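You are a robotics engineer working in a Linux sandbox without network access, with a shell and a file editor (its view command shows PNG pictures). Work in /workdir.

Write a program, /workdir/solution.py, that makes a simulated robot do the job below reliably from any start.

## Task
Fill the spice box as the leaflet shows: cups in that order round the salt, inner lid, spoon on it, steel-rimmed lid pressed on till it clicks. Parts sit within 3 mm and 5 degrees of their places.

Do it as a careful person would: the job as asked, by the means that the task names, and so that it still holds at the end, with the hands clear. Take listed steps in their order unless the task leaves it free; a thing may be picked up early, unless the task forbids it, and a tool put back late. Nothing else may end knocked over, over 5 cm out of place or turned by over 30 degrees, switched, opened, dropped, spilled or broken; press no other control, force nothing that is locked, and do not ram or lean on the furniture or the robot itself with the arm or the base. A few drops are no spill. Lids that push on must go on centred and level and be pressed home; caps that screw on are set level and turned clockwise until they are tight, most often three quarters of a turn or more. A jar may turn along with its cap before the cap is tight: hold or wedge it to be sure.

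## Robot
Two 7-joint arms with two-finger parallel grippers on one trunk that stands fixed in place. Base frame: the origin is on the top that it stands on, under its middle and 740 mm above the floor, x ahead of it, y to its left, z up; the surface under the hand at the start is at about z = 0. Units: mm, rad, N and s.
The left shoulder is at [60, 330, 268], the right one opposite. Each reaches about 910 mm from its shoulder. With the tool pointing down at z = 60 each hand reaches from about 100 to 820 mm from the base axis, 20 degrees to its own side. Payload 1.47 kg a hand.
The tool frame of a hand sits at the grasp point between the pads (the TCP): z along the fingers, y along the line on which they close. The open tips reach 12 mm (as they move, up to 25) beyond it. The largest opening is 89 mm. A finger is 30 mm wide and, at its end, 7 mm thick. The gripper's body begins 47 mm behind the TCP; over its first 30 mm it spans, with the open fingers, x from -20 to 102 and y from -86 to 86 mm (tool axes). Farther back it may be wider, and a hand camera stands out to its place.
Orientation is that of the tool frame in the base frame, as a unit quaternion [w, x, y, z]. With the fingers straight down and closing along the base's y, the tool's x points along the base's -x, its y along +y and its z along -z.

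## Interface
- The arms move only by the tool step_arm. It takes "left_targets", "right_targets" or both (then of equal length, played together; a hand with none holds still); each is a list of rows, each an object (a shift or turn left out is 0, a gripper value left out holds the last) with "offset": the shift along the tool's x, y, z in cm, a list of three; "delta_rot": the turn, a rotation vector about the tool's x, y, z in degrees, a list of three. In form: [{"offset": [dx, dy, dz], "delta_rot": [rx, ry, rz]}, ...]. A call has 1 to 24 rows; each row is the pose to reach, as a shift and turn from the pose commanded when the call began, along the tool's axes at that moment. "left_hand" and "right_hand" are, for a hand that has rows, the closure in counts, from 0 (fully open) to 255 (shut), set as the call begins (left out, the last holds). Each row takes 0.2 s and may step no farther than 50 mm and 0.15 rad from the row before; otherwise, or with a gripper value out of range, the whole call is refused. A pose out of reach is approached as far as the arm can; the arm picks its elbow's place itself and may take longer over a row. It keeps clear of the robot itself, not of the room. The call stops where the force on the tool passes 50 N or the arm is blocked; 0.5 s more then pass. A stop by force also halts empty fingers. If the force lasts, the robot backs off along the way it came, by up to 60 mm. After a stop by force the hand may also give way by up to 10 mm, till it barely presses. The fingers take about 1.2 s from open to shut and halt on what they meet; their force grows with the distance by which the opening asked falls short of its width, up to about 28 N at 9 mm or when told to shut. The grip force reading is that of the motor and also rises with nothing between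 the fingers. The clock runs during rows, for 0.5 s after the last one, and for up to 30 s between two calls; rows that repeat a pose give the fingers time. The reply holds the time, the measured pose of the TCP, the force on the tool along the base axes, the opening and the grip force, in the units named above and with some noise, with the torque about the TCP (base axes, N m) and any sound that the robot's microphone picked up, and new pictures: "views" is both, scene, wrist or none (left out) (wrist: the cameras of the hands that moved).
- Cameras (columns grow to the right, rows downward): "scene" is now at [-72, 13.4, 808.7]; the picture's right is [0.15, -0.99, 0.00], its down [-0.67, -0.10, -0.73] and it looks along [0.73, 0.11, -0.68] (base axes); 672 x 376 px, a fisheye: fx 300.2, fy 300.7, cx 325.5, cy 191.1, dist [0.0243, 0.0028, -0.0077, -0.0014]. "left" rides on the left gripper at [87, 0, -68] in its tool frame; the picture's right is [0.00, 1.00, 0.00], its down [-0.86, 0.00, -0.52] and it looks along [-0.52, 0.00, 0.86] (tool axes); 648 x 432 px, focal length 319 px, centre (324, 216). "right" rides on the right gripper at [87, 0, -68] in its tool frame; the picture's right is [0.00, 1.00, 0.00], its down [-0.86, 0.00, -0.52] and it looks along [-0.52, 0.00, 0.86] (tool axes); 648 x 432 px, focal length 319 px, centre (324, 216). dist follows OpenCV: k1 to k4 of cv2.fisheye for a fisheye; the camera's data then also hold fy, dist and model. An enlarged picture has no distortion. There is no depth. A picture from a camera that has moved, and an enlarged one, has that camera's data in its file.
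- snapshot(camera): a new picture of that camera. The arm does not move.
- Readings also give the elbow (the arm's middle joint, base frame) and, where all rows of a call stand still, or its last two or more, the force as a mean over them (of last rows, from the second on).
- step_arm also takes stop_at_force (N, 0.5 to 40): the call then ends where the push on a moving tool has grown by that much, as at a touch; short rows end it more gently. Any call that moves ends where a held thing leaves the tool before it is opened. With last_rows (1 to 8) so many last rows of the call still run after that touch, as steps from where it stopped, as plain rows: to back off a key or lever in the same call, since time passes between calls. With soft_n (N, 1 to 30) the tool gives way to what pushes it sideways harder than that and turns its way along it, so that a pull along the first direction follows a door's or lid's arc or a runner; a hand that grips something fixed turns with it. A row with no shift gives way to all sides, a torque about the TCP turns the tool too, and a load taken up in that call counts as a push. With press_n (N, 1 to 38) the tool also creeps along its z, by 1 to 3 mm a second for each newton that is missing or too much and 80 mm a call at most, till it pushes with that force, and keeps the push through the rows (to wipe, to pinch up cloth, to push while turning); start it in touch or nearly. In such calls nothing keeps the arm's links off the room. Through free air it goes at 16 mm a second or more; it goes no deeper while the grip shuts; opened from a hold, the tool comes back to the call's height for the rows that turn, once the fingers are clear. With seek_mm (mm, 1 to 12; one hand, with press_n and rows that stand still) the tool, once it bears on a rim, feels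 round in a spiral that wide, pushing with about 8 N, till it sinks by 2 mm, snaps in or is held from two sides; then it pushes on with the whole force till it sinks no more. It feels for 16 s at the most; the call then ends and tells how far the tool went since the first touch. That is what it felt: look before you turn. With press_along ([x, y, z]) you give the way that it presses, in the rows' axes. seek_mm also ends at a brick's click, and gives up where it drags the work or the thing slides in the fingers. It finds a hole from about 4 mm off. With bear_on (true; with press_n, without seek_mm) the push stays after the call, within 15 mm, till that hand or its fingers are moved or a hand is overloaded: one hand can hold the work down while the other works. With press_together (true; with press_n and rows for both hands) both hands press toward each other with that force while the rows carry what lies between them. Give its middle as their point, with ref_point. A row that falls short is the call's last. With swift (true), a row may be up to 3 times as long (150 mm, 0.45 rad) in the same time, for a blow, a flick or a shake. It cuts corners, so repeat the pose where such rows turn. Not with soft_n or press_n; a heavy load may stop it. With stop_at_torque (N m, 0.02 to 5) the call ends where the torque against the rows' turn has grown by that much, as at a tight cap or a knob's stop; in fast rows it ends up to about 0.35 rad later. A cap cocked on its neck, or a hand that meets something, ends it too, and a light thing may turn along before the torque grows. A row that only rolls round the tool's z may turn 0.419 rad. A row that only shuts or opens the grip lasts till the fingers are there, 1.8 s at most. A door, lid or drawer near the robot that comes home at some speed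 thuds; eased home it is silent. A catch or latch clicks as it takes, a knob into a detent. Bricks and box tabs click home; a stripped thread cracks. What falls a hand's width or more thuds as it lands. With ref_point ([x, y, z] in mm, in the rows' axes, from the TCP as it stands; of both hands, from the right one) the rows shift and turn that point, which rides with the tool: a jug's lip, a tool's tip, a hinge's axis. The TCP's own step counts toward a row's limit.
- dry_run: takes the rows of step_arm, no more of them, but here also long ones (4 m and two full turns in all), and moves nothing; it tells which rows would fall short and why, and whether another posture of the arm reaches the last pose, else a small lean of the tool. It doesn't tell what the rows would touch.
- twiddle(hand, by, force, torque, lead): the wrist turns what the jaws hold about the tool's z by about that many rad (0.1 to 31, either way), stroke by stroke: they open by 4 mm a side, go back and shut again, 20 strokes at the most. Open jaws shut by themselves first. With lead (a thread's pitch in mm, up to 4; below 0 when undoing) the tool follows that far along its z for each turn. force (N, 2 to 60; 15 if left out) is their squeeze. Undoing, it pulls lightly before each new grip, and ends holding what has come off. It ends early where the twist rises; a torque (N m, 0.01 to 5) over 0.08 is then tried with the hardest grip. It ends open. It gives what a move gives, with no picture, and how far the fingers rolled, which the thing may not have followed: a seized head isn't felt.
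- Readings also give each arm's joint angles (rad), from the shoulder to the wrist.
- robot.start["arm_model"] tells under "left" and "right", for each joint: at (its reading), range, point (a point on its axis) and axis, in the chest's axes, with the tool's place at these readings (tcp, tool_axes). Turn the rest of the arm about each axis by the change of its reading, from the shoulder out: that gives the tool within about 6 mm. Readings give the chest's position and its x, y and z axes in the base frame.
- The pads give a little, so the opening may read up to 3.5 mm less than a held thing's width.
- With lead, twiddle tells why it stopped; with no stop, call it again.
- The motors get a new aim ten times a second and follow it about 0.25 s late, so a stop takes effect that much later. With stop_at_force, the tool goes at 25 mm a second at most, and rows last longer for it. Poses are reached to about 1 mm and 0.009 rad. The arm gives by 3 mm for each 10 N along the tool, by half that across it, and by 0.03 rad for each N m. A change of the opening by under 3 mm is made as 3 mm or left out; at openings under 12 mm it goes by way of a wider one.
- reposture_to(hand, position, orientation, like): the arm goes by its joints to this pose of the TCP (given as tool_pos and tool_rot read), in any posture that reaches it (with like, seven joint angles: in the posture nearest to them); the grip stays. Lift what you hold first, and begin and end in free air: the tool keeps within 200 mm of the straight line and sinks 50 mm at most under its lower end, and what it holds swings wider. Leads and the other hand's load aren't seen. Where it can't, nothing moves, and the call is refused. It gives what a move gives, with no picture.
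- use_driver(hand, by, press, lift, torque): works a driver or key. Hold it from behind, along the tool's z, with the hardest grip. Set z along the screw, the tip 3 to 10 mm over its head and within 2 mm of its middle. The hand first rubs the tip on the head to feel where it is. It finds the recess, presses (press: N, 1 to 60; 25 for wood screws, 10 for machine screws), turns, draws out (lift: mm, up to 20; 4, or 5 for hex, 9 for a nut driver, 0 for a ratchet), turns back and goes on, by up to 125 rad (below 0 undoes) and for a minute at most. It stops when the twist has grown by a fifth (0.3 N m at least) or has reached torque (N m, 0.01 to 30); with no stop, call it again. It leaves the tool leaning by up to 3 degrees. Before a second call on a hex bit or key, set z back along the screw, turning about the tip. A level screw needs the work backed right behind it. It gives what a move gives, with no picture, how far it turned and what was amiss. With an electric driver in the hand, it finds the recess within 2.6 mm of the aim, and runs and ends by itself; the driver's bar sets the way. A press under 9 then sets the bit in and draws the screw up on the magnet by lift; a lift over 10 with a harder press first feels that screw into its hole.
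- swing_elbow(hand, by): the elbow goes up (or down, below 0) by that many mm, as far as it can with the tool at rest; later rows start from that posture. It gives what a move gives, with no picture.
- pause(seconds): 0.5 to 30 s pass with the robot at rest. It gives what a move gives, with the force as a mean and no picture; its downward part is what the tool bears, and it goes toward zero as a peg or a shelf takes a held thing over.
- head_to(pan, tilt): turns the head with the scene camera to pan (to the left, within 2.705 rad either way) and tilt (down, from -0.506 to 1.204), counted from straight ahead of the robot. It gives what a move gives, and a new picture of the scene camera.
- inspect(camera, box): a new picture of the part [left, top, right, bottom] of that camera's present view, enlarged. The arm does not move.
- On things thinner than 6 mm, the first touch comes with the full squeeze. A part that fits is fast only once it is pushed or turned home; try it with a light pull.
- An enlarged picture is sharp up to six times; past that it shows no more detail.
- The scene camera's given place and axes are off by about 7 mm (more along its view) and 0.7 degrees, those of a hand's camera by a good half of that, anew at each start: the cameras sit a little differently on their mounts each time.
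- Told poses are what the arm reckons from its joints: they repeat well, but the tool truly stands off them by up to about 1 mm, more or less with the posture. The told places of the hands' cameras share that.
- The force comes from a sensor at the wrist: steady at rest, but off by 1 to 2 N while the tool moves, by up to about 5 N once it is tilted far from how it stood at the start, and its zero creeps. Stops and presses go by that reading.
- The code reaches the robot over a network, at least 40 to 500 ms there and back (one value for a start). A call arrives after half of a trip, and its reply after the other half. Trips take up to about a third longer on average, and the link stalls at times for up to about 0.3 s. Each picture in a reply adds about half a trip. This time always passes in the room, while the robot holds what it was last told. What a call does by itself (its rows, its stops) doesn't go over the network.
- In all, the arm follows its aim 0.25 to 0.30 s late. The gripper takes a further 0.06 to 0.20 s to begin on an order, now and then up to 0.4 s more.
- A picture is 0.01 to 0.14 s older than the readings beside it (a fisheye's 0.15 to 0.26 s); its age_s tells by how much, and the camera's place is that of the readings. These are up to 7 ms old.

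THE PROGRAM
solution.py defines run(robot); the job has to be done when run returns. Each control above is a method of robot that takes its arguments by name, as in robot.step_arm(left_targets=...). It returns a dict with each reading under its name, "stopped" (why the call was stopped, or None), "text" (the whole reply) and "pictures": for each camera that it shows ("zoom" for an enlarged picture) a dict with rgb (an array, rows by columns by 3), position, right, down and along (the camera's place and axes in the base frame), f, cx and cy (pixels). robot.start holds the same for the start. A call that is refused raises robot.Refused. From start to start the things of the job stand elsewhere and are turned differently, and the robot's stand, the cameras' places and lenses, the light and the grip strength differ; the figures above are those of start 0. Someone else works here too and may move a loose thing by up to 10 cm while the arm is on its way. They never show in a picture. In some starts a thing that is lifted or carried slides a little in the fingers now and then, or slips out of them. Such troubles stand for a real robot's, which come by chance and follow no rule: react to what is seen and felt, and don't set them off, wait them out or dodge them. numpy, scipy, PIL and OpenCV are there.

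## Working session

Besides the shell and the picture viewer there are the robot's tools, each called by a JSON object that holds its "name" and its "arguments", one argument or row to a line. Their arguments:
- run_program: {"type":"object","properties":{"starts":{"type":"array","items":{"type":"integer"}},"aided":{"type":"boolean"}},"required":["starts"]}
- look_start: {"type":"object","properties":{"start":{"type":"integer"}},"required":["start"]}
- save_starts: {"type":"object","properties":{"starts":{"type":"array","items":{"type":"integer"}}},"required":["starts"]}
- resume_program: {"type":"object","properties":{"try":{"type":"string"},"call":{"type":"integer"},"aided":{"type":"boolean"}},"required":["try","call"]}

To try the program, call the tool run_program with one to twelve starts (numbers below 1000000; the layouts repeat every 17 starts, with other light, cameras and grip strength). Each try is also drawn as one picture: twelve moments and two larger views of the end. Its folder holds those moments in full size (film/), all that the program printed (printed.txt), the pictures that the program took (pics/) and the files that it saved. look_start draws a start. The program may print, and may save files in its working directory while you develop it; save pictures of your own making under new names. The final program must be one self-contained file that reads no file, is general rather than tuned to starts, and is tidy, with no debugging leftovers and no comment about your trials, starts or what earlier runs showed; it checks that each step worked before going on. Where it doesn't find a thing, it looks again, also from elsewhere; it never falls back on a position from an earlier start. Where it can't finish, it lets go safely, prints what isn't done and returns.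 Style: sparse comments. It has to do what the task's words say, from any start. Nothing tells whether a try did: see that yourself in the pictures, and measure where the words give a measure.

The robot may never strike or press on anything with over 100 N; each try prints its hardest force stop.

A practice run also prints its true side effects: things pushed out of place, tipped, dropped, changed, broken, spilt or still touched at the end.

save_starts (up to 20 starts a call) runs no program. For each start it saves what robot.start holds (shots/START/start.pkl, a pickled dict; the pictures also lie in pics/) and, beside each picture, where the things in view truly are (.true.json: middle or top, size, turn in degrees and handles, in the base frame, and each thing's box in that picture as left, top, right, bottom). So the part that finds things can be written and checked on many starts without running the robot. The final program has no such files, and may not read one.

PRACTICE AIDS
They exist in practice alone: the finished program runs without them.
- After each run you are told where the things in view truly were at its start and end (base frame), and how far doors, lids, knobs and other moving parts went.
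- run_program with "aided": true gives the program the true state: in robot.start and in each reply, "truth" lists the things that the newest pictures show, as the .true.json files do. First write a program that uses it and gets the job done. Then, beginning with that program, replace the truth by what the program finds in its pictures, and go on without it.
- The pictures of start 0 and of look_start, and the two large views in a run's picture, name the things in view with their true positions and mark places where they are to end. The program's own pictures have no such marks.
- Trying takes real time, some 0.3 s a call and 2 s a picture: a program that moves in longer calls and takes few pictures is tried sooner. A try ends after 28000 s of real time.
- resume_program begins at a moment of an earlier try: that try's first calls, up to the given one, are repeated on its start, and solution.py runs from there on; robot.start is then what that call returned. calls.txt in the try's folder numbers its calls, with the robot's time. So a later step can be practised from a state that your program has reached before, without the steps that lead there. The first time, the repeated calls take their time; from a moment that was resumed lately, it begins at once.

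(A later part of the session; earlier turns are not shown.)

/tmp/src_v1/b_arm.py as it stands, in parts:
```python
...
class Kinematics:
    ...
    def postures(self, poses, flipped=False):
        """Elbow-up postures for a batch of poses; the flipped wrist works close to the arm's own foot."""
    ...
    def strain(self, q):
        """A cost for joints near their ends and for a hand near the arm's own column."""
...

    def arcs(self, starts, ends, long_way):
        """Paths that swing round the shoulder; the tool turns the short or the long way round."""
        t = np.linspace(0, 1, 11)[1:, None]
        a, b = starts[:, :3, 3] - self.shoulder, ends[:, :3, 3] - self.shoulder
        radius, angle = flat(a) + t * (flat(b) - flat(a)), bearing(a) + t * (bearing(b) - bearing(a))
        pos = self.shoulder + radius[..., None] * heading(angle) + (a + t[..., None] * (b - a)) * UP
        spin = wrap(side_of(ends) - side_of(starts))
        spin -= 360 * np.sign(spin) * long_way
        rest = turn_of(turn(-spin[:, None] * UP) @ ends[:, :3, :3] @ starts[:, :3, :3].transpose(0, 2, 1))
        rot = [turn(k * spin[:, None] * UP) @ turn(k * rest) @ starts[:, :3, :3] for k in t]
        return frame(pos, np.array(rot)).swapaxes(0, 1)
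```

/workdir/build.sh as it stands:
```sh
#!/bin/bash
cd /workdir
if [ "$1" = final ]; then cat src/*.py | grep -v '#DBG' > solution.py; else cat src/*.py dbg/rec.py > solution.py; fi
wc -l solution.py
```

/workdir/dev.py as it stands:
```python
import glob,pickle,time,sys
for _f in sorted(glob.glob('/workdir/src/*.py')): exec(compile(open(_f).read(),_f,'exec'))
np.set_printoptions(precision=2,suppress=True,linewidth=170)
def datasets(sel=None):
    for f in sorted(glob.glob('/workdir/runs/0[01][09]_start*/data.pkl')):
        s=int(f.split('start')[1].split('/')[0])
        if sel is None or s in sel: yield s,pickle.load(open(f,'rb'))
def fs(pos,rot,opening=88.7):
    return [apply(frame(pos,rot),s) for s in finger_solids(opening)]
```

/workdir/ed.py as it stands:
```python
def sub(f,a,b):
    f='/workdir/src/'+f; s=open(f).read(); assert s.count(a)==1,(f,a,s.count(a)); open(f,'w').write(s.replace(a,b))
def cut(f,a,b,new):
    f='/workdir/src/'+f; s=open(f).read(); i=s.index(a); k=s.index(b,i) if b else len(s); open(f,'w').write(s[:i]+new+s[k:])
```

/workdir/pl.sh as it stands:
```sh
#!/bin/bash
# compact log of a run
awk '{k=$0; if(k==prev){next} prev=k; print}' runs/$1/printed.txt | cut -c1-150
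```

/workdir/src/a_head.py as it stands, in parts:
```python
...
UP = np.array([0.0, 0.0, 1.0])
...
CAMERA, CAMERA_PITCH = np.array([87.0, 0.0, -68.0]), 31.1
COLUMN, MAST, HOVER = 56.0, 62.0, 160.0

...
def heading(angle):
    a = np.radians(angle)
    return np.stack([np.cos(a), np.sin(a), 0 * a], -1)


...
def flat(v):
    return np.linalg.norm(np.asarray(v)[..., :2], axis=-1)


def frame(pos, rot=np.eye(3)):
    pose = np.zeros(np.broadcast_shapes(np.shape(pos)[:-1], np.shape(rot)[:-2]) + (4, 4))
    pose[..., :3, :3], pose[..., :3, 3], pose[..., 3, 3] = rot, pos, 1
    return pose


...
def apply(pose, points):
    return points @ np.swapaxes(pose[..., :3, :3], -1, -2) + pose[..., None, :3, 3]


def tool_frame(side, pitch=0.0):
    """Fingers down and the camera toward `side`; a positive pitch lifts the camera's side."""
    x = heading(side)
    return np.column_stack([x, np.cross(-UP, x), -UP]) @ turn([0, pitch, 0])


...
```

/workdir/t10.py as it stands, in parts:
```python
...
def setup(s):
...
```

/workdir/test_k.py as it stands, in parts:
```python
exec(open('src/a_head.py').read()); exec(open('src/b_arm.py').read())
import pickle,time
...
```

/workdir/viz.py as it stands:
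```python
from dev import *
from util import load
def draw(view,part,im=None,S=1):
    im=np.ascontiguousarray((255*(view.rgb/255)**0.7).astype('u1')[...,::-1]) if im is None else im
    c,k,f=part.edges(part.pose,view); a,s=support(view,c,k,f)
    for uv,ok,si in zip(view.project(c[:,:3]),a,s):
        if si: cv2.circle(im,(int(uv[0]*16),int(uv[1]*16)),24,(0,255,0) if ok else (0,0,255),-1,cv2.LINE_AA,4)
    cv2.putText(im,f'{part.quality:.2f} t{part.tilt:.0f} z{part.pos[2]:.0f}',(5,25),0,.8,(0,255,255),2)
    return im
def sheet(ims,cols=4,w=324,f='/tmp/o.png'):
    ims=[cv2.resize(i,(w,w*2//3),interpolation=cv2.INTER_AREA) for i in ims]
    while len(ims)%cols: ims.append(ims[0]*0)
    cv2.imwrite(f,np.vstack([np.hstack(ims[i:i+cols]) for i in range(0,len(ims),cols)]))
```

```bash
cd /workdir && cat > t14.py <<'E'
from t10 import *
j=setup(16); k=j.hands[0].kin; sh=k.shoulder*[1,1,0]
D=[(0,0,-12,116,8),(0,0,-24,86,5),(0,0,-34,86,6),(0,0,-45,86,6),(0,-30,-24,111,6),(0,-60,-34,131,6),(0,160,30,121,4),(0,160,42,106,4),(0,160,50,106,4),(1,0,0,126,3),(1,-30,0,121,7),(1,-60,0,146,3),(1,0,-12,121,5),(1,-30,-12,111,3),(1,-30,-24,111,7),(1,0,12,156,5),(1,160,42,106,4)]
balls = np.array([[0, 52, 8],[0, -52, 8], [0, 62, -40], [0, -62, -40], [82, 0, -70], [0, 0, -110], [0, 0, -170], [0, 0, -240]]); rad=np.array([10,10,24,24,30,45,48,50])
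for fl,rel,p,r,sh_ in D:
    P=frame(sh+(r+sh_)*heading(25)+36*UP,tool_frame(25+rel,p)); q,ok=k.postures(P[None],bool(fl))
    g=flat(apply(P,balls)-sh)-rad
    print(fl,rel,p,r+sh_,ok,q[0].round(1),g.round(0),k.strain(q).round(1))
E
python3 t14.py
```

```text
0 0 -12 124 [False] [-0.2 -0.9 -0.5  3.1 -0.5  1.   0.3] [123. 123. 122. 122. 189. 102. 111. 124.] [1.]
0 0 -24 91 [False] [-0.4 -0.7  0.   3.1  0.   1.  -0. ] [ 92.  92. 100. 100. 164.  91. 112. 139.] [0.8]
0 0 -34 92 [ True] [-0.4 -0.3 -0.   3.  -0.   1.  -0. ] [ 92.  92. 106. 106. 169. 109. 139. 176.] [1.8]
0 0 -45 92 [ True] [-0.4 -0.1 -0.   2.9 -0.   1.1 -0. ] [ 91.  91. 111. 111. 169. 125. 164. 212.] [1.3]
0 -30 -24 117 [False] [-0.1 -0.5 -0.2  3.1 -0.3  1.  -0.1] [ 88. 138.  94. 144. 183. 112. 132. 157.] [0.8]
0 -60 -34 137 [ True] [-0.  -0.3  0.1  3.  -0.4  1.  -0.3] [ 82. 172.  83. 178. 182. 131. 154. 185.] [0.7]
0 160 30 125 [ True] [ 0.4 -0.4 -0.8  3.  -0.4  1.  -3. ] [138. 104. 149. 115.  62. 133. 159. 191.] [3.5]
0 160 42 110 [ True] [ 0.9 -0.2 -1.2  2.9 -0.4  1.1 -3. ] [123.  89. 140. 108.  67. 136. 172. 217.] [2.7]
0 160 50 110 [ True] [-1.5  0.2  1.2  2.8 -0.3  1.2 -3. ] [122.  88. 143. 112.  81. 146. 189. 240.] [1.5]
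1 0 0 129 [ True] [-0.1 -0.2 -0.3  2.9  3.  -0.4 -2.9] [129. 129. 119. 119. 181.  84.  81.  79.] [2.7]
1 -30 0 128 [ True] [-0.8 -0.2  0.3  2.9 -3.  -0.4  2.4] [101. 150.  87. 144. 173.  83.  80.  78.] [2.3]
1 -60 0 149 [ True] [-0.9 -0.1  0.4  2.9 -3.  -0.4  1.9] [ 97. 186.  76. 181. 173. 104. 101.  99.] [2.1]
1 0 -12 126 [ True] [ 0.7  0.1 -1.2  2.8 -3.  -0.6  2.9] [125. 125. 124. 124. 191. 104. 113. 126.] [1.9]
1 -30 -12 114 [ True] [-1.8 -0.2  1.5  2.8 -3.  -0.5  2.6] [ 87. 136.  83. 136. 172.  89.  98. 109.] [1.7]
1 -30 -24 118 [ True] [ 0.6  0.3 -0.8  2.7 -3.  -0.7  2.6] [ 89. 139.  94. 145. 184. 113. 133. 158.] [1.3]
1 0 12 161 [ True] [-0.2 -0.3 -0.1  3.   2.9 -0.3 -2.8] [161. 161. 141. 141. 197.  93.  78.  61.] [4.]
1 160 42 110 [ True] [ 0.2  0.6 -0.5  2.4 -3.  -0.9 -0.4] [123.  89. 140. 108.  67. 136. 172. 217.] [3.]
```

```bash
cd /workdir && python3 - <<'E'
from ed import *
cut('b_arm.py',"        balls = np.array(","    def arcs(",'''        balls = np.array([[0, 52, 8, 8], [0, -52, 8, 8], [0, 62, -40, 20], [0, -62, -40, 20], [82, 0, -70, 10],
                          [0, 0, -110, 42], [0, 0, -170, 42], [0, 0, -240, 30]])
        gap = (flat(apply(frame(tcp, rot), balls[:, :3]) - points[:, :1]) - balls[:, 3]).min(1) - KEEP_OFF
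        return ((np.clip(1 - room / 0.5, 0, 1) ** 2).sum(1) + np.clip(-q[:, 1] - 0.8, 0, 2) + 0.15 * abs(q[:, 4])
                + 2 * np.clip(1 - gap / 18, 0, 3) ** 2)

''')
sub('a_head.py',"COLUMN, MAST, HOVER = 56.0, 62.0, 160.0","COLUMN, KEEP_OFF, MAST, HOVER = 56.0, 87.0, 62.0, 160.0")
E
./build.sh; python3 t10.py 16 0 15 | grep -v unknown; python3 t7.py 2>&1 | tail -16 | cut -c1-160
```

```text
1490 solution.py
16 urad d r249 t83 False right 5.2 side -36 lean 41 [-1.1  0.3 -0.1  1.9  0.2  1.6  0.2] 1.1
16 chilli r164 t0 True right 7.4 side 40 lean 0 [ 0.5 -0.5  0.3  2.7 -3.  -0.9  2.2] 2.7
16 mustar r112 t84 False left 11.4 side 151 lean 42 [-0.6 -0.1  0.5  2.4 -0.1  1.6  3. ] 0.7
16 turmer r204 t0 True right 6.8 side -7 lean 12 [-0.4 -0.6 -0.   2.8  0.   1.2  0.1] 2.5
16 corian r156 t0 False right 3.2 side 4 lean 24 [ 0.2 -0.5  0.   2.7 -0.   1.4 -0. ] 2.6
0 chilli r128 t27 False left 7.2 side 1 lean 10 [ 0.8 -0.4 -0.2  2.7  3.  -1.  -2.7] 1.2
0 cardam r509 t0 True right 7.2 side -76 lean 0 [ 0.5  0.2 -0.   2.   0.   0.9  1.3] 2.4
15 mustar r126 t0 False left 3.5 side -4 lean 24 [ 0.7 -0.6  0.   2.7 -0.   1.4 -0. ] 2.5
15 turmer r140 t0 False right 3.3 side -6 lean 24 [ 0.6 -0.5 -0.   2.7  0.   1.4  0. ] 2.8
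15 corian r130 t32 False right 7.9 side -12 lean 16 [-0.8 -0.4 -0.2  2.7 -3.  -1.   2.6] 0.9
15 cardam r578 t23 True right 7.4 side -152 lean 20 [ 0.4  0.7 -0.   1.2  0.3  1.4  2.4] 1.6
13 | flat  ((0.9), [0.0, -1.0, 3.0]) 0.47 2s | deep  ((1.0), [4.0, -1.0, -3.0]) 0.25 3s | brass ((0.89), [-3.0, -4.0, -11.0]) 0 1s  23 []
15 | flat  ((0.94), [2.0, 1.0, -1.0]) 0.56 2s | deep  ((0.99), [4.0, -0.0, -4.0]) 0.2 3s | brass ((0.88), [0.0, -2.0, -9.0]) 0 1s  22 []
16 | flat  ((0.87), [-2.0, -0.0, 4.0]) 0.5 2s | deep  ((1.0), [2.0, 0.0, -4.0]) 0.23 3s | brass ((0.92), [-1.0, -2.0, -10.0]) 0 1s  21 [('musta', 25), ('urad ',
0 | flat  ((0.94), [-1.0, 1.0, 2.0]) 0.45 2s | deep  ((1.0), [2.0, 1.0, -6.0]) 0.24 3s | brass ((0.81), [2.0, 0.0, 1.0]) 0 1s  24 []
1 | flat  ((0.95), [-0.0, 0.0, 1.0]) 0.39 2s | deep  ((1.0), [1.0, -2.0, -5.0]) 0.22 3s | brass ((0.89), [-3.0, -4.0, -10.0]) 0 1s  22 []
11 | flat  ((0.88), [-2.0, -0.0, 3.0]) 0.38 3s | deep  ((0.99), [1.0, -3.0, -5.0]) 0.28 3s | brass ((0.88), [-3.0, -5.0, -11.0]) 0 1s  25 []
12 | flat  ((0.86), [1.0, 1.0, 3.0]) 0.38 2s | deep  ((1.0), [3.0, -2.0, -4.0]) 0.24 3s | brass ((0.92), [0.0, -2.0, -8.0]) 0 1s  26 []
2 | flat  ((0.9), [-2.0, -1.0, 2.0]) 0.46 2s | deep  ((0.99), [1.0, 1.0, -5.0]) 0.27 2s | brass ((0.89), [-0.0, -5.0, -8.0]) 0 1s  23 []
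3 | flat  ((0.8), [-1.0, 1.0, 4.0]) 0.62 2s | deep  ((1.0), [2.0, 0.0, -4.0]) 0.22 2s | brass ((0.94), [-2.0, -5.0, -10.0]) 0 1s  26 []
33 | flat  ((0.92), [-1.0, 1.0, 4.0]) 0.45 2s | deep  ((1.0), [3.0, -0.0, -3.0]) 0.25 3s | brass ((0.89), [-2.0, -2.0, -8.0]) 0 1s  22 [('musta', 25), ('urad ',
4 | flat  ((0.8), [0.0, 1.0, 3.0]) 0.34 2s | deep  ((1.0), [4.0, -0.0, -4.0]) 0.24 3s | brass ((0.84), [2.0, -5.0, -11.0]) 0 1s  25 [('salt ', 25)]
50 | flat  ((0.85), [-2.0, 1.0, 3.0]) 0.38 2s | deep  ((0.96), [1.0, -0.0, -4.0]) 0.21 3s | brass ((0.91), [-1.0, -4.0, -9.0]) 0 1s  22 [('musta', 26), ('urad '
6 | flat  ((0.9), [-1.0, 0.0, 3.0]) 0.48 2s | deep  ((1.0), [1.0, -0.0, -4.0]) 0.34 3s | brass ((0.92), [-3.0, -1.0, -12.0]) 0 1s  24 []
7 | flat  ((0.75), [-1.0, -1.0, 4.0]) 0.41 2s | deep  ((1.0), [2.0, -5.0, -5.0]) 0.29 3s | brass ((0.91), [-1.0, -5.0, -9.0]) 0 1s  25 []
9 | flat  ((0.85), [-2.0, -1.0, 3.0]) 0.34 2s | deep  ((0.99), [1.0, 2.0, -4.0]) 0.22 3s | brass ((0.85), [-1.0, 1.0, 2.0]) 0 1s  22 []
```

{"name": "run_program", "arguments": {
  "starts": [16,15,3,4,5,6,7,8],
  "aided": true
}}

```text
start 16: the program ran to its end; ended at 330 s after 215 calls; force stops 0; side effects: none; picture: runs/016_start16/film.png
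truly, at the start (base frame, mm): round spice box middle [340.0, -50.0, 37.0], turned -90.0 degrees; turmeric cup middle [247.0, -411.0, 29.0], turned -100.0 degrees; mustard seed cup middle [162.0, 376.0, 20.0], turned 80.0 degrees; chilli powder cup middle [166.0, -205.0, 17.0], turned 21.0 degrees; urad dal cup middle [223.0, -518.0, 20.0], turned 174.0 degrees; cumin seed cup middle [500.0, 0.0, 29.0], turned -90.0 degrees; red lentil cup middle [299.0, 398.0, 22.0], turned -15.0 degrees; cardamom cup middle [509.0, -134.0, 29.0], turned 93.0 degrees; coriander seed cup middle [213.0, -301.0, 29.0], turned 64.0 degrees; salt cup middle [165.0, 207.0, 17.0], turned -169.0 degrees; flat inner lid middle [420.0, 195.0, 22.0], turned -90.0 degrees; brass spice spoon middle [308.0, -428.0, 26.0], turned -90.0 degrees; deep window lid middle [482.0, -354.0, 36.0], turned 127.0 degrees; spice box leaflet middle [645.0, 150.0, 133.0], turned -90.0 degrees; blue work board middle [370.0, -50.0, 10.0], turned -90.0 degrees
truly, at the end (base frame, mm): round spice box middle [340.0, -50.0, 37.0], turned -90.0 degrees; turmeric cup middle [247.0, -411.0, 29.0], turned -100.0 degrees; mustard seed cup middle [256.0, 121.0, 29.0], turned -130.0 degrees; chilli powder cup middle [166.0, -205.0, 17.0], turned 21.0 degrees; urad dal cup middle [310.0, -261.0, 29.0], turned 78.0 degrees; cumin seed cup middle [500.0, 0.0, 29.0], turned -90.0 degrees; red lentil cup middle [299.0, 398.0, 22.0], turned -15.0 degrees; cardamom cup middle [509.0, -134.0, 29.0], turned 93.0 degrees; coriander seed cup middle [213.0, -301.0, 29.0], turned 64.0 degrees; salt cup middle [165.0, 207.0, 17.0], turned -169.0 degrees; flat inner lid middle [420.0, 195.0, 22.0], turned -90.0 degrees; brass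 spice spoon middle [308.0, -428.0, 26.0], turned -90.0 degrees; deep window lid middle [482.0, -354.0, 36.0], turned 127.0 degrees; blue work board middle [370.0, -50.0, 10.0], turned -90.0 degrees; spice box leaflet middle [645.0, 150.0, 133.0], turned -90.0 degrees

start 15: the program ran to its end; ended at 414 s after 352 calls; force stops 0; side effects: none; picture: runs/016_start15/film.png
truly, at the start (base frame, mm): round spice box middle [340.0, 50.0, 37.0], turned -90.0 degrees; turmeric cup middle [173.0, -248.0, 17.0], turned 176.0 degrees; mustard seed cup middle [156.0, 248.0, 17.0], turned -20.0 degrees; chilli powder cup middle [181.0, 3.0, 17.0], turned 169.0 degrees; urad dal cup middle [147.0, -81.0, 17.0], turned -93.0 degrees; cumin seed cup middle [494.0, 132.0, 29.0], turned 119.0 degrees; red lentil cup middle [147.0, 106.0, 17.0], turned -19.0 degrees; cardamom cup middle [559.0, -38.0, 22.0], turned 94.0 degrees; coriander seed cup middle [186.0, -362.0, 23.0], turned -78.0 degrees; salt cup middle [316.0, 450.0, 29.0], turned -69.0 degrees; flat inner lid middle [420.0, 295.0, 22.0], turned -90.0 degrees; brass spice spoon middle [308.0, -328.0, 26.0], turned -90.0 degrees; deep window lid middle [506.0, -223.0, 36.0], turned 52.0 degrees; blue work board middle [370.0, 50.0, 10.0], turned -90.0 degrees; spice box leaflet middle [647.0, 247.0, 133.0], turned -89.0 degrees
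truly, at the end (base frame, mm): round spice box middle [340.0, 50.0, 37.0], turned -90.0 degrees; turmeric cup middle [407.0, 49.0, 33.0], turned -151.0 degrees; mustard seed cup middle [388.0, 98.0, 33.0], turned 8.0 degrees; chilli powder cup middle [340.0, 117.0, 33.0], turned -151.0 degrees; urad dal cup middle [293.0, 97.0, 33.0], turned -81.0 degrees; cumin seed cup middle [494.0, 132.0, 29.0], turned 119.0 degrees; red lentil cup middle [147.0, 106.0, 17.0], turned -19.0 degrees; cardamom cup middle [560.0, -38.0, 22.0], turned 94.0 degrees; coriander seed cup middle [186.0, -362.0, 23.0], turned -78.0 degrees; salt cup middle [341.0, 49.0, 33.0], turned -143.0 degrees; flat inner lid middle [420.0, 295.0, 22.0], turned -90.0 degrees; brass spice spoon middle [308.0, -328.0, 26.0], turned -90.0 degrees; deep window lid middle [506.0, -223.0, 36.0], turned 52.0 degrees

start 3: the program ran to its end; ended at 432 s after 307 calls; force stops 0; side effects: none; picture: runs/016_start3/film.png
truly, at the start (base frame, mm): round spice box middle [340.0, -100.0, 37.0], turned -90.0 degrees; turmeric cup middle [207.0, -265.0, 29.0], turned 122.0 degrees; mustard seed cup middle [254.0, 164.0, 29.0], turned 150.0 degrees; chilli powder cup middle [181.0, 49.0, 22.0], turned -77.0 degrees; urad dal cup middle [209.0, -494.0, 29.0], turned -113.0 degrees; cumin seed cup middle [500.0, -50.0, 29.0], turned -90.0 degrees; red lentil cup middle [256.0, 294.0, 29.0], turned 72.0 degrees; cardamom cup middle [500.0, -150.0, 29.0], turned -90.0 degrees; coriander seed cup middle [159.0, -99.0, 17.0], turned -79.0 degrees; salt cup middle [167.0, 148.0, 17.0], turned 5.0 degrees; flat inner lid middle [432.0, 202.0, 22.0], turned 93.0 degrees; brass spice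 spoon middle [308.0, -478.0, 26.0], turned -90.0 degrees; deep window lid middle [505.0, -379.0, 36.0], turned -47.0 degrees; blue work board middle [370.0, -100.0, 10.0], turned -90.0 degrees; spice box leaflet middle [645.0, 100.0, 133.0], turned -90.0 degrees
truly, at the end (base frame, mm): round spice box middle [340.0, -100.0, 37.0], turned -90.0 degrees; turmeric cup middle [407.0, -101.0, 33.0], turned 142.0 degrees; mustard seed cup middle [387.0, -53.0, 33.0], turned 119.0 degrees; chilli powder cup middle [340.0, -33.0, 33.0], turned 24.0 degrees; urad dal cup middle [293.0, -53.0, 33.0], turned 56.0 degrees; cumin seed cup middle [274.0, -100.0, 33.0], turned -117.0 degrees; red lentil cup middle [294.0, -147.0, 33.0], turned 8.0 degrees; cardamom cup middle [341.0, -167.0, 33.0], turned -132.0 degrees; coriander seed cup middle [387.0, -148.0, 33.0], turned -62.0 degrees; salt cup middle [340.0, -99.0, 33.0], turned -24.0 degrees; flat inner lid middle [341.0, -101.0, 60.0], turned 53.0 degrees; brass spice spoon middle [289.0, -100.0, 59.0], turned -90.0 degrees; deep window lid middle [340.0, -100.0, 76.0], turned -7.0 degrees

start 4: the program ran to its end; ended at 493 s after 328 calls; force stops 0; side effects: none; picture: runs/016_start4/film.png
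truly, at the start (base frame, mm): round spice box middle [340.0, -150.0, 37.0], turned -90.0 degrees; turmeric cup middle [176.0, -184.0, 17.0], turned 45.0 degrees; mustard seed cup middle [146.0, -32.0, 17.0], turned -105.0 degrees; chilli powder cup middle [150.0, 70.0, 17.0], turned 136.0 degrees; urad dal cup middle [205.0, -569.0, 29.0], turned -128.0 degrees; cumin seed cup middle [486.0, -63.0, 29.0], turned -108.0 degrees; red lentil cup middle [244.0, 152.0, 29.0], turned -172.0 degrees; cardamom cup middle [520.0, -244.0, 29.0], turned 52.0 degrees; salt cup middle [294.0, 295.0, 24.0], turned -134.0 degrees; flat inner lid middle [420.0, 95.0, 22.0], turned -90.0 degrees; brass spice spoon middle [308.0, -528.0, 26.0], turned -90.0 degrees; deep window lid middle [468.0, -434.0, 36.0], turned 102.0 degrees; blue work board middle [370.0, -150.0, 10.0], turned -90.0 degrees; spice box leaflet middle [645.0, 50.0, 133.0], turned -90.0 degrees
truly, at the end (base frame, mm): round spice box middle [340.0, -150.0, 37.0], turned -90.0 degrees; turmeric cup middle [407.0, -150.0, 33.0], turned 0.0 degrees; mustard seed cup middle [387.0, -102.0, 33.0], turned -66.0 degrees; chilli powder cup middle [339.0, -82.0, 33.0], turned 105.0 degrees; urad dal cup middle [294.0, -103.0, 33.0], turned -45.0 degrees; cumin seed cup middle [273.0, -150.0, 33.0], turned -144.0 degrees; red lentil cup middle [292.0, -197.0, 33.0], turned 156.0 degrees; cardamom cup middle [341.0, -216.0, 33.0], turned 65.0 degrees; coriander seed cup middle [388.0, -197.0, 33.0], turned -9.0 degrees; salt cup middle [341.0, -150.0, 33.0], turned 144.0 degrees; flat inner lid middle [342.0, -150.0, 60.0], turned -120.0 degrees; brass spice spoon middle [292.0, -150.0, 59.0], turned -90.0 degrees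; deep window lid middle [340.0, -150.0, 76.0], turned 141.0 degrees

start 5: the program ran to its end; ended at 578 s after 359 calls; force stops 0; side effects: none; picture: runs/016_start5/film.png
truly, at the start (base frame, mm): round spice box middle [340.0, -150.0, 37.0], turned -90.0 degrees; mustard seed cup middle [234.0, 64.0, 29.0], turned 79.0 degrees; chilli powder cup middle [172.0, 228.0, 17.0], turned 131.0 degrees; urad dal cup middle [181.0, -549.0, 17.0], turned -73.0 degrees; cumin seed cup middle [498.0, -85.0, 29.0], turned 84.0 degrees; red lentil cup middle [160.0, 6.0, 17.0], turned 73.0 degrees; cardamom cup middle [500.0, -200.0, 29.0], turned -90.0 degrees; coriander seed cup middle [207.0, -337.0, 29.0], turned -170.0 degrees; salt cup middle [154.0, 115.0, 17.0], turned -14.0 degrees; flat inner lid middle [420.0, 95.0, 22.0], turned -90.0 degrees; brass spice spoon middle [308.0, -528.0, 26.0], turned -90.0 degrees; deep window lid middle [495.0, -399.0, 36.0], turned -15.0 degrees; spice box leaflet middle [645.0, 50.0, 133.0], turned -90.0 degrees; blue work board middle [370.0, -150.0, 10.0], turned -90.0 degrees
truly, at the end (base frame, mm): round spice box middle [340.0, -150.0, 37.0], turned -90.0 degrees; turmeric cup middle [407.0, -150.0, 33.0], turned 114.0 degrees; mustard seed cup middle [387.0, -104.0, 33.0], turned 83.0 degrees; chilli powder cup middle [341.0, -83.0, 33.0], turned 122.0 degrees; urad dal cup middle [294.0, -102.0, 33.0], turned 17.0 degrees; cumin seed cup middle [273.0, -150.0, 33.0], turned 53.0 degrees; red lentil cup middle [293.0, -197.0, 33.0], turned 76.0 degrees; cardamom cup middle [339.0, -218.0, 33.0], turned -133.0 degrees; coriander seed cup middle [387.0, -197.0, 33.0], turned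 170.0 degrees; salt cup middle [340.0, -149.0, 33.0], turned -60.0 degrees; flat inner lid middle [342.0, -150.0, 60.0], turned -120.0 degrees; brass spice spoon middle [291.0, -151.0, 59.0], turned -90.0 degrees; deep window lid middle [340.0, -150.0, 76.0], turned 25.0 degrees

start 6: the program ran to its end; ended at 467 s after 336 calls; force stops 0; side effects: none; picture: runs/016_start6/film.png
truly, at the start (base frame, mm): round spice box middle [352.0, -67.0, 37.0], turned 178.0 degrees; turmeric cup middle [170.0, -33.0, 17.0], turned -96.0 degrees; mustard seed cup middle [176.0, 137.0, 17.0], turned 31.0 degrees; chilli powder cup middle [147.0, 260.0, 17.0], turned -15.0 degrees; urad dal cup middle [153.0, -204.0, 17.0], turned -93.0 degrees; cumin seed cup middle [500.0, 0.0, 29.0], turned -90.0 degrees; red lentil cup middle [242.0, 78.0, 29.0], turned -3.0 degrees; cardamom cup middle [503.0, -175.0, 29.0], turned -174.0 degrees; coriander seed cup middle [212.0, -304.0, 29.0], turned -173.0 degrees; salt cup middle [318.0, 368.0, 29.0], turned 34.0 degrees; flat inner lid middle [420.0, 195.0, 22.0], turned -90.0 degrees; brass spice spoon middle [308.0, -428.0, 26.0], turned -90.0 degrees; deep window lid middle [486.0, -364.0, 36.0], turned 28.0 degrees; blue work board middle [370.0, -50.0, 10.0], turned -90.0 degrees; spice box leaflet middle [645.0, 150.0, 133.0], turned -90.0 degrees
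truly, at the end (base frame, mm): round spice box middle [352.0, -67.0, 37.0], turned 178.0 degrees; turmeric cup middle [420.0, -68.0, 33.0], turned -127.0 degrees; mustard seed cup middle [400.0, -21.0, 33.0], turned -19.0 degrees; chilli powder cup middle [354.0, 1.0, 33.0], turned -51.0 degrees; urad dal cup middle [305.0, -18.0, 33.0], turned -19.0 degrees; cumin seed cup middle [285.0, -65.0, 33.0], turned -75.0 degrees; red lentil cup middle [304.0, -113.0, 33.0], turned -2.0 degrees; cardamom cup middle [351.0, -133.0, 33.0], turned 126.0 degrees; coriander seed cup middle [399.0, -115.0, 33.0], turned 133.0 degrees; salt cup middle [353.0, -67.0, 33.0], turned -42.0 degrees; flat inner lid middle [353.0, -66.0, 60.0], turned -130.0 degrees; brass spice spoon middle [301.0, -65.0, 59.0], turned -91.0 degrees; deep window lid middle [352.0, -67.0, 76.0], turned 78.0 degrees

start 7: the program ran to its end; ended at 524 s after 348 calls; force stops 0; side effects: none; picture: runs/016_start7/film.png
truly, at the start (base frame, mm): round spice box middle [340.0, -150.0, 37.0], turned -90.0 degrees; mustard seed cup middle [151.0, 74.0, 17.0], turned -4.0 degrees; chilli powder cup middle [204.0, 167.0, 29.0], turned -158.0 degrees; urad dal cup middle [250.0, -420.0, 29.0], turned 67.0 degrees; cumin seed cup middle [500.0, -100.0, 29.0], turned -90.0 degrees; red lentil cup middle [180.0, -71.0, 22.0], turned 100.0 degrees; cardamom cup middle [461.0, -313.0, 29.0], turned 102.0 degrees; coriander seed cup middle [245.0, -343.0, 29.0], turned 170.0 degrees; salt cup middle [259.0, 266.0, 29.0], turned 145.0 degrees; flat inner lid middle [420.0, 95.0, 22.0], turned -90.0 degrees; brass spice spoon middle [308.0, -528.0, 26.0], turned -90.0 degrees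; deep window lid middle [446.0, -494.0, 36.0], turned -1.0 degrees; blue work board middle [370.0, -150.0, 10.0], turned -90.0 degrees; spice box leaflet middle [645.0, 50.0, 133.0], turned -90.0 degrees
truly, at the end (base frame, mm): round spice box middle [340.0, -150.0, 37.0], turned -90.0 degrees; turmeric cup middle [408.0, -150.0, 33.0], turned -180.0 degrees; mustard seed cup middle [387.0, -102.0, 33.0], turned -51.0 degrees; chilli powder cup middle [341.0, -83.0, 33.0], turned -162.0 degrees; urad dal cup middle [293.0, -102.0, 33.0], turned 101.0 degrees; cumin seed cup middle [274.0, -150.0, 33.0], turned -113.0 degrees; red lentil cup middle [293.0, -197.0, 33.0], turned 117.0 degrees; cardamom cup middle [340.0, -217.0, 33.0], turned 121.0 degrees; coriander seed cup middle [387.0, -198.0, 33.0], turned -176.0 degrees; salt cup middle [341.0, -151.0, 33.0], turned 116.0 degrees; flat inner lid middle [341.0, -150.0, 60.0], turned -119.0 degrees; brass spice spoon middle [290.0, -152.0, 59.0], turned -90.0 degrees; deep window lid middle [340.0, -150.0, 76.0], turned 48.0 degrees

start 8: the program ran to its end; ended at 496 s after 366 calls; force stops 0; side effects: none; picture: runs/016_start8/film.png
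truly, at the start (base frame, mm): round spice box middle [340.0, -50.0, 37.0], turned -90.0 degrees; turmeric cup middle [152.0, -248.0, 17.0], turned -143.0 degrees; mustard seed cup middle [235.0, 114.0, 29.0], turned -135.0 degrees; chilli powder cup middle [175.0, 288.0, 17.0], turned 102.0 degrees; urad dal cup middle [222.0, -402.0, 29.0], turned 87.0 degrees; cumin seed cup middle [510.0, 29.0, 29.0], turned -91.0 degrees; red lentil cup middle [179.0, 24.0, 17.0], turned 46.0 degrees; cardamom cup middle [488.0, -67.0, 29.0], turned -9.0 degrees; coriander seed cup middle [235.0, -469.0, 29.0], turned -153.0 degrees; salt cup middle [205.0, 207.0, 29.0], turned -2.0 degrees; flat inner lid middle [420.0, 195.0, 22.0], turned -90.0 degrees; brass spice spoon middle [308.0, -428.0, 26.0], turned -90.0 degrees; deep window lid middle [458.0, -345.0, 36.0], turned -93.0 degrees; spice box leaflet middle [645.0, 150.0, 133.0], turned -90.0 degrees; blue work board middle [370.0, -50.0, 10.0], turned -90.0 degrees
truly, at the end (base frame, mm): round spice box middle [340.0, -50.0, 37.0], turned -90.0 degrees; turmeric cup middle [407.0, -51.0, 33.0], turned -158.0 degrees; mustard seed cup middle [388.0, -2.0, 33.0], turned -170.0 degrees; chilli powder cup middle [341.0, 18.0, 33.0], turned 71.0 degrees; urad dal cup middle [294.0, -3.0, 33.0], turned 117.0 degrees; cumin seed cup middle [272.0, -50.0, 33.0], turned -120.0 degrees; red lentil cup middle [292.0, -98.0, 33.0], turned 59.0 degrees; cardamom cup middle [341.0, -117.0, 33.0], turned -88.0 degrees; coriander seed cup middle [388.0, -98.0, 33.0], turned -153.0 degrees; salt cup middle [340.0, -49.0, 33.0], turned -17.0 degrees; flat inner lid middle [342.0, -50.0, 60.0], turned -130.0 degrees; brass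 spice spoon middle [292.0, -51.0, 59.0], turned -91.0 degrees; deep window lid middle [340.0, -50.0, 76.0], turned -43.0 degrees
```

```bash
cd /workdir
cp solution.py /workdir/backup_016.py; ./pl.sh 016_start16 | grep -v "^   spot" | cut -c1-130 | head -90; echo =====;  ./pl.sh 016_start15 | sed -n '/DONE turmeric/,$p' | cut -c1-220 | head -40
```

```text
leaflet 0.68 [550. 148.   5.] 0
calibrate right 0.85 [339.42 -49.16  12.    -0.04] [-0.68 -4.73 -9.28 -0.24  0.25  0.1 ]
calibrate left 0.72 [339.47 -49.64  12.    -0.31] [ 3.6  -2.87 -1.    0.11  0.08  0.17]
inner lid 0.8720187306856813 [418. 195.  16.]
spoon 0.875 [ 306. -431.   12.]
steel-rimmed lid 1.0 [ 484. -354.    8.]
   turmeric [ 246. -412.   23.] 0 [  0. 210.] 0.0
   red lentil [304. 402.  21.] 23 [ 2. 96.] 2.0
   cardamom [ 507. -136.   21.] 0 [ 0. 65.] 0.0
   coriander seed [ 211. -303.   21.] 0 [ 0. 11.] 0.0
   salt [168. 211.  14.] 0 [ 1. 68.] 1.0
   chilli powder [ 163. -207.    6.] 0 [  0. 121.] 0.0
   cumin seed [503.   5.  31.] 0 [ 2. 13.] 2.0
 plan None False right 6.0 side -85 lean 27 [-1.  -0.  -0.1  2.3  0.2  1.4  0.3]
   see None [ 222.6 -517.7   21.6] 82.6 0.9
   near [ 222.6 -517.1   20.9] 82.2 0.86
   grip 42.5 [-0.3 -0.2  0.1]
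   in hand [-2.3 -0.   1.2] 1.7 0.71
   down -1.8 0.0 True [0.6 0.5] [0.2, 0.3, 0.5]
   see None [ 310.2 -258.5   32.2] 0.1 0.96
      colour [ 0.08  0.17  4.96 -3.04] [ 0. 19.]
 plan None False left 11.2 side 174 lean 50 [ 1.1  0.3 -1.2  2.2  0.1  1.7  2.8]
   out of reach left hand would fall short: row 2 (row 2: the arm would meet the robot's body; short by 4.0 mm and 0.0 rad; anothe
 plan None False left 11.4 side -6 lean 14 [ 2.1  0.4 -2.4  2.6 -3.  -1.   2.6]
   see None [163.5 375.4  21.4] 83.1 0.86
   near [162.1 375.8  20. ] 82.1 0.78
   grip 40.9 [ 0.7 -0.6 -0.2]
   in hand [ 1.5  0.2 -1.8] 0.8 0.43
   down 13.3 0.0 True [-0.2  0.8] [-0.2, -0.2, 0.7]
   in hand [ 1.2  0.1 -1. ] 1.9 0.54
   down 13.9 0.0 True [-0.8 -1. ] [-0.7, -0.4, 0.4]
   in hand [ 1.5  0.2 -1.4] 0.4 0.41
   down 13.8 0.0 True [-0.5  0.4] [-0.3, -0.3, 0.5]
Trying again: the cup does not go into its place
 plan None False left 5.1 side -6 lean 44 [ 0.5  0.4 -0.1  1.7  0.3  1.8  0.3]
   swing not clear [33. 16.  5. 25. 33. 58. 60. 62. 65. 74. 70. 54. 41. 33. 28. 29. 23. 21. 24. 31. 44. 62. 68. 84. 80.]
   swing not clear [ 33.   7. -13. -12.  -5.  -5.  17.  21.  23.  28.  33.  42.  54.  67.  80.  94.  91.  98.  96.  94. 114. 133. 
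   swing not clear [ 33.   7. -13. -18. -10.  -7.  13.  17.  20.  23.  32.  42.  54.  67.  80.  94. 101. 100. 103. 104. 114. 133. 
 plan None False left 5.3 side -6 lean 38 [ 0.5  0.2 -0.1  1.8  0.2  1.7  0.3]
   swing not clear [33. 13.  1. 14. 25. 40. 45. 45. 46. 57. 61. 60. 51. 42. 38. 38. 42. 40. 43. 52. 65. 72. 69. 69. 73.]
   swing not clear [ 33.   7. -13. -12.  -5.  -5.  17.  21.  23.  28.  33.  42.  54.  67.  80.  94.  91.  98.  96.  94. 114. 133. 
   swing not clear [ 33.   7. -13. -17. -10.  -7.  13.  17.  20.  23.  32.  42.  54.  67.  80.  94.  99. 100. 103. 104. 114. 133. 
 plan None False right 5.4 side -6 lean 44 [ 0.7  0.7 -0.   1.1  0.6  1.8  0.8]
   swing not clear [ 33.   8. -10.   4.   8.  24.  37.  34.  44.  55.  45.  44.  52.  68.  94. 113. 136. 147. 165. 185. 204. 215. 
   swing not clear [ 33.   7. -13. -12.  -5.  -5.  17.  21.  23.  28.  33.  42.  54.  67.  80.  94.  91.  98.  96.  94. 114. 133. 
   swing not clear [ 33.   7. -10.   8.  11.  26.  42.  39.  48.  50.  38.  35.  40.  54.  79.  94. 115. 141. 160. 178. 197. 217. 
   out of reach right hand would fall short: row 9, 10, 11, 12, 13, 14 (row 9: the arm would meet the other arm; short by 6.0 mm a
 plan None False right 5.4 side 174 lean 44 [ 0.7  0.7 -0.   1.1  0.6  1.8 -2.4]
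   out of reach right hand would fall short: row 9, 10, 11, 12, 13, 14 (row 9: the arm would meet the other arm; short by 8.0 mm a
 plan None False left 5.5 side -6 lean 32 [ 0.6  0.1 -0.1  2.   0.2  1.6  0.3]
   swing not clear [33. 12. -3.  3. 18. 24. 33. 31. 31. 36. 44. 48. 49. 50. 47. 48. 54. 60. 64. 67. 74. 69. 76. 56. 68.]
   swing not clear [ 33.   7. -13. -12.  -5.  -5.  17.  21.  23.  28.  33.  42.  54.  67.  80.  94.  91.  98.  96.  94. 114. 133. 
   swing not clear [ 33.   7. -13. -17.  -9.  -7.  13.  17.  20.  23.  32.  42.  54.  67.  80.  94.  97. 100. 103. 101. 114. 133. 
 plan None False right 5.8 side -6 lean 32 [ 0.8  0.5 -0.   1.5  0.4  1.6  0.8]
   swing not clear [ 33.   8. -10.   4.   8.  24.  37.  34.  44.  55.  45.  44.  52.  68.  94. 113. 136. 147. 165. 185. 204. 215. 
   swing not clear [ 33.   7. -13. -12.  -5.  -5.  17.  21.  23.  28.  33.  42.  54.  67.  80.  94.  91.  98.  96.  94. 114. 133. 
   swing not clear [ 33.   7. -10.   8.  11.  26.  42.  39.  48.  50.  38.  35.  40.  54.  79.  94. 115. 141. 160. 178. 197. 217. 
   out of reach right hand would fall short: row 7, 8, 9, 10, 11, 12, 13, 14 (row 7: the arm would meet the other arm; short by 3.
 plan None False left 6.2 side -6 lean 20 [ 0.6 -0.2 -0.   2.2  0.2  1.4  0.4]
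   swing not clear [ 33.   9. -10. -14.  -5.  -5.  14.  14.  12.   8.  11.  18.  29.  32.  36.  40.  51.  58.  67.  61.  62.  75. 
   swing not clear [ 33.   7. -13. -12.  -5.  -5.  17.  21.  23.  28.  33.  42.  54.  67.  80.  94.  91.  98.  96.  94. 114. 133. 
   swing not clear [ 33.   7. -13. -16.  -8.  -7.  14.  20.  21.  25.  32.  42.  54.  67.  80.  94.  95. 100. 103.  95. 114. 133. 
 plan None False left 5.1 side -6 lean 2 [ 0.8 -0.5 -0.   2.6  0.   1.1  0.6]
   swing not clear [ 33.  10. -11. -21. -19. -16. -14.  -3.   1.   8.  10.  16.  22.  19.  17.  23.  34.  46.  58.  59.  53.  38. 
   swing not clear [ 33.   7. -13. -12.  -5.  -5.  17.  21.  23.  28.  33.  42.  54.  67.  80.  94.  91.  98.  96.  94. 114. 133. 
   swing not clear [ 33.   7. -13. -13.  -6.  -6.  17.  21.  23.  28.  33.  42.  54.  67.  80.  94.  91.  99.  97.  94. 114. 133. 
 plan None False right 5.3 side 174 lean 2 [ 1.1  0.1 -0.   1.9  0.   1.1 -2. ]
   swing not clear [ 33.   8. -10.   4.   8.  24.  37.  34.  44.  55.  45.  44.  52.  68.  94. 113. 136. 147. 165. 185. 204. 215. 
   swing not clear [ 33.   7. -13. -12.  -5.  -5.  17.  21.  23.  28.  33.  42.  54.  67.  80.  94.  91.  98.  96.  94. 114. 133. 
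   swing not clear [ 33.   7. -10.   8.  11.  26.  42.  39.  48.  50.  38.  35.  40.  54.  79.  94. 115. 141. 160. 178. 197. 217. 
   refused right [279. 119. 210.] [ 1.1  0.1 -0.   1.9  0.   1.1 -2. ] it found no way there; nothing moved
 plan None False right 5.3 side -6 lean 2 [ 1.1  0.1 -0.   1.9  0.   1.1  1.2]
   refused right [279. 119. 210.] [ 1.1  0.1 -0.   1.9  0.   1.1  1.2] it found no way there; nothing moved
 plan None False left 5.5 side -6 lean 4 [ 0.8 -0.6  0.   2.7 -0.   1.1  0.7]
   swing not clear [ 33.  10. -14. -25. -17. -11.  -3.  -3.  -0.   5.   8.  13.  21.  31.  38.  34.  40.  53.  63.  55.  50.  38. 
   swing not clear [ 33.   7. -13. -12.  -5.  -5.  17.  21.  23.  28.  33.  42.  54.  67.  80.  94.  91.  98.  96.  94. 114. 133. 
Trying again: no way to take the cup
 plan None False left 5.1 side -6 lean 44 [ 0.5  0.4 -0.1  1.7  0.3  1.8  0.3]
   swing not clear [33. 16.  5. 25. 33. 58. 60. 62. 65. 74. 70. 54. 41. 33. 28. 29. 23. 21. 24. 31. 44. 62. 68. 84. 80.]
   swing not clear [ 33.   7. -13. -12.  -5.  -5.  17.  21.  23.  28.  33.  42.  54.  67.  80.  94.  91.  98.  96.  94. 114. 133. 
   swing not clear [ 33.   7. -13. -18. -10.  -7.  13.  17.  20.  23.  32.  42.  54.  67.  80.  94. 101. 100. 103. 104. 114. 133. 
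 plan None False left 5.3 side -6 lean 38 [ 0.5  0.2 -0.1  1.8  0.2  1.7  0.3]
   swing not clear [33. 13.  1. 14. 25. 40. 45. 45. 46. 57. 61. 60. 51. 42. 38. 38. 42. 40. 43. 52. 65. 72. 69. 69. 73.]
   swing not clear [ 33.   7. -13. -12.  -5.  -5.  17.  21.  23.  28.  33.  42.  54.  67.  80.  94.  91.  98.  96.  94. 114. 133. 
   swing not clear [ 33.   7. -13. -17. -10.  -7.  13.  17.  20.  23.  32.  42.  54.  67.  80.  94.  99. 100. 103. 104. 114. 133. 
 plan None False right 5.4 side -6 lean 44 [ 0.7  0.7 -0.   1.1  0.6  1.8  0.8]
   swing not clear [ 33.   8. -10.   4.   8.  24.  37.  34.  44.  55.  45.  44.  52.  68.  94. 113. 136. 147. 165. 185. 204. 215. 
   swing not clear [ 33.   7. -13. -12.  -5.  -5.  17.  21.  23.  28.  33.  42.  54.  67.  80.  94.  91.  98.  96.  94. 114. 133. 
   swing not clear [ 33.   7. -10.   8.  11.  26.  42.  39.  48.  50.  38.  35.  40.  54.  79.  94. 115. 141. 160. 178. 197. 217. 
   out of reach right hand would fall short: row 9, 10, 11, 12, 13, 14 (row 9: the arm would meet the other arm; short by 6.0 mm a
=====
DONE turmeric 270.8 [0. 0. 0.]
 plan coriander seed False right 8.8 side -42 lean 25 [-0.9 -0.2 -0.3  2.7 -2.9 -1.1  2.6]
   out of reach right hand would fall short: row 2 (row 2: the arm would meet the robot's body; short by 15.0 mm and 0.0 rad; another posture of the a
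 plan coriander seed False right 9.4 side -57 lean 32 [-1.  -0.1 -0.4  2.6 -2.9 -1.1  2.5]
   out of reach right hand would fall short: row 2 (row 2: the arm would meet the robot's body; short by 26.0 mm and 0.0 rad; another posture of the a
 plan coriander seed False right 10.1 side -14 lean 9 [-0.7 -0.5  0.1  2.7 -3.  -1.   2.6]
   out of reach right hand would fall short: row 2, 8 (row 2: the arm would meet the robot's body; short by 20.0 mm and 0.0 rad; another posture of th
 plan coriander seed False left 19.0 side -1 lean 3 [1.4 1.1 0.  0.5 0.  1.5 1.4]
   refused left [ 178. -362.  160.] [1.4 1.1 0.  0.5 0.  1.5 1.4] it found no way there; nothing moved
 plan coriander seed False left 19.2 side 12 lean 8 [1.4 0.7 0.  1.2 0.1 1.1 1.6]
   refused left [ 176. -346.  160.] [1.4 0.7 0.  1.2 0.1 1.1 1.6] it found no way there; nothing moved
 plan coriander seed False left 21.2 side 25 lean 16 [1.4 0.5 0.  1.6 0.1 0.8 1.8]
   refused left [ 171. -329.  160.] [1.4 0.5 0.  1.6 0.1 0.8 1.8] it found no way there; nothing moved
Trying again: no way to take the coriander seed
 plan coriander seed False right 8.8 side -42 lean 25 [-0.9 -0.2 -0.3  2.7 -2.9 -1.1  2.6]
   out of reach right hand would fall short: row 2 (row 2: the arm would meet the robot's body; short by 15.0 mm and 0.0 rad; another posture of the a
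 plan coriander seed False right 9.4 side -57 lean 32 [-1.  -0.1 -0.4  2.6 -2.9 -1.1  2.5]
   out of reach right hand would fall short: row 2 (row 2: the arm would meet the robot's body; short by 24.0 mm and 0.0 rad; another posture of the a
 plan coriander seed False right 10.1 side -14 lean 9 [-0.7 -0.5  0.1  2.7 -3.  -1.   2.6]
   out of reach right hand would fall short: row 2, 8 (row 2: the arm would meet the robot's body; short by 20.0 mm and 0.0 rad; another posture of th
 plan coriander seed False left 19.0 side -1 lean 3 [1.4 1.1 0.  0.5 0.  1.5 1.4]
   refused left [ 178. -362.  160.] [1.4 1.1 0.  0.5 0.  1.5 1.4] it found no way there; nothing moved
 plan coriander seed False left 19.2 side 12 lean 8 [1.4 0.7 0.  1.2 0.1 1.1 1.6]
   refused left [ 176. -346.  160.] [1.4 0.7 0.  1.2 0.1 1.1 1.6] it found no way there; nothing moved
 plan coriander seed False left 21.2 side 25 lean 16 [1.4 0.5 0.  1.6 0.1 0.8 1.8]
   refused left [ 171. -329.  160.] [1.4 0.5 0.  1.6 0.1 0.8 1.8] it found no way there; nothing moved
Trying again: no way to take the coriander seed
 plan coriander seed False right 8.8 side -42 lean 25 [-0.9 -0.2 -0.3  2.7 -2.9 -1.1  2.6]
   out of reach right hand would fall short: row 2 (row 2: the arm would meet the robot's body; short by 18.0 mm and 0.0 rad; another posture of the a
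 plan coriander seed False right 9.4 side -57 lean 32 [-1.  -0.1 -0.4  2.6 -2.9 -1.1  2.5]
   out of reach right hand would fall short: row 2 (row 2: the arm would meet the robot's body; short by 23.0 mm and 0.0 rad; another posture of the a
 plan coriander seed False right 10.1 side -14 lean 9 [-0.7 -0.5  0.1  2.7 -3.  -1.   2.6]
   out of reach right hand would fall short: row 2, 8 (row 2: the arm would meet the robot's body; short by 20.0 mm and 0.0 rad; another posture of th
 plan coriander seed False left 19.0 side -1 lean 3 [1.4 1.1 0.  0.5 0.  1.5 1.4]
   refused left [ 178. -362.  160.] [1.4 1.1 0.  0.5 0.  1.5 1.4] it found no way there; nothing moved
 plan coriander seed False left 19.2 side 12 lean 8 [1.4 0.7 0.  1.2 0.1 1.1 1.6]
   refused left [ 176. -346.  160.] [1.4 0.7 0.  1.2 0.1 1.1 1.6] it found no way there; nothing moved
 plan coriander seed False left 21.2 side 25 lean 16 [1.4 0.5 0.  1.6 0.1 0.8 1.8]
   refused left [ 171. -329.  160.] [1.4 0.5 0.  1.6 0.1 0.8 1.8] it found no way there; nothing moved
Trying again: no way to take the coriander seed
```

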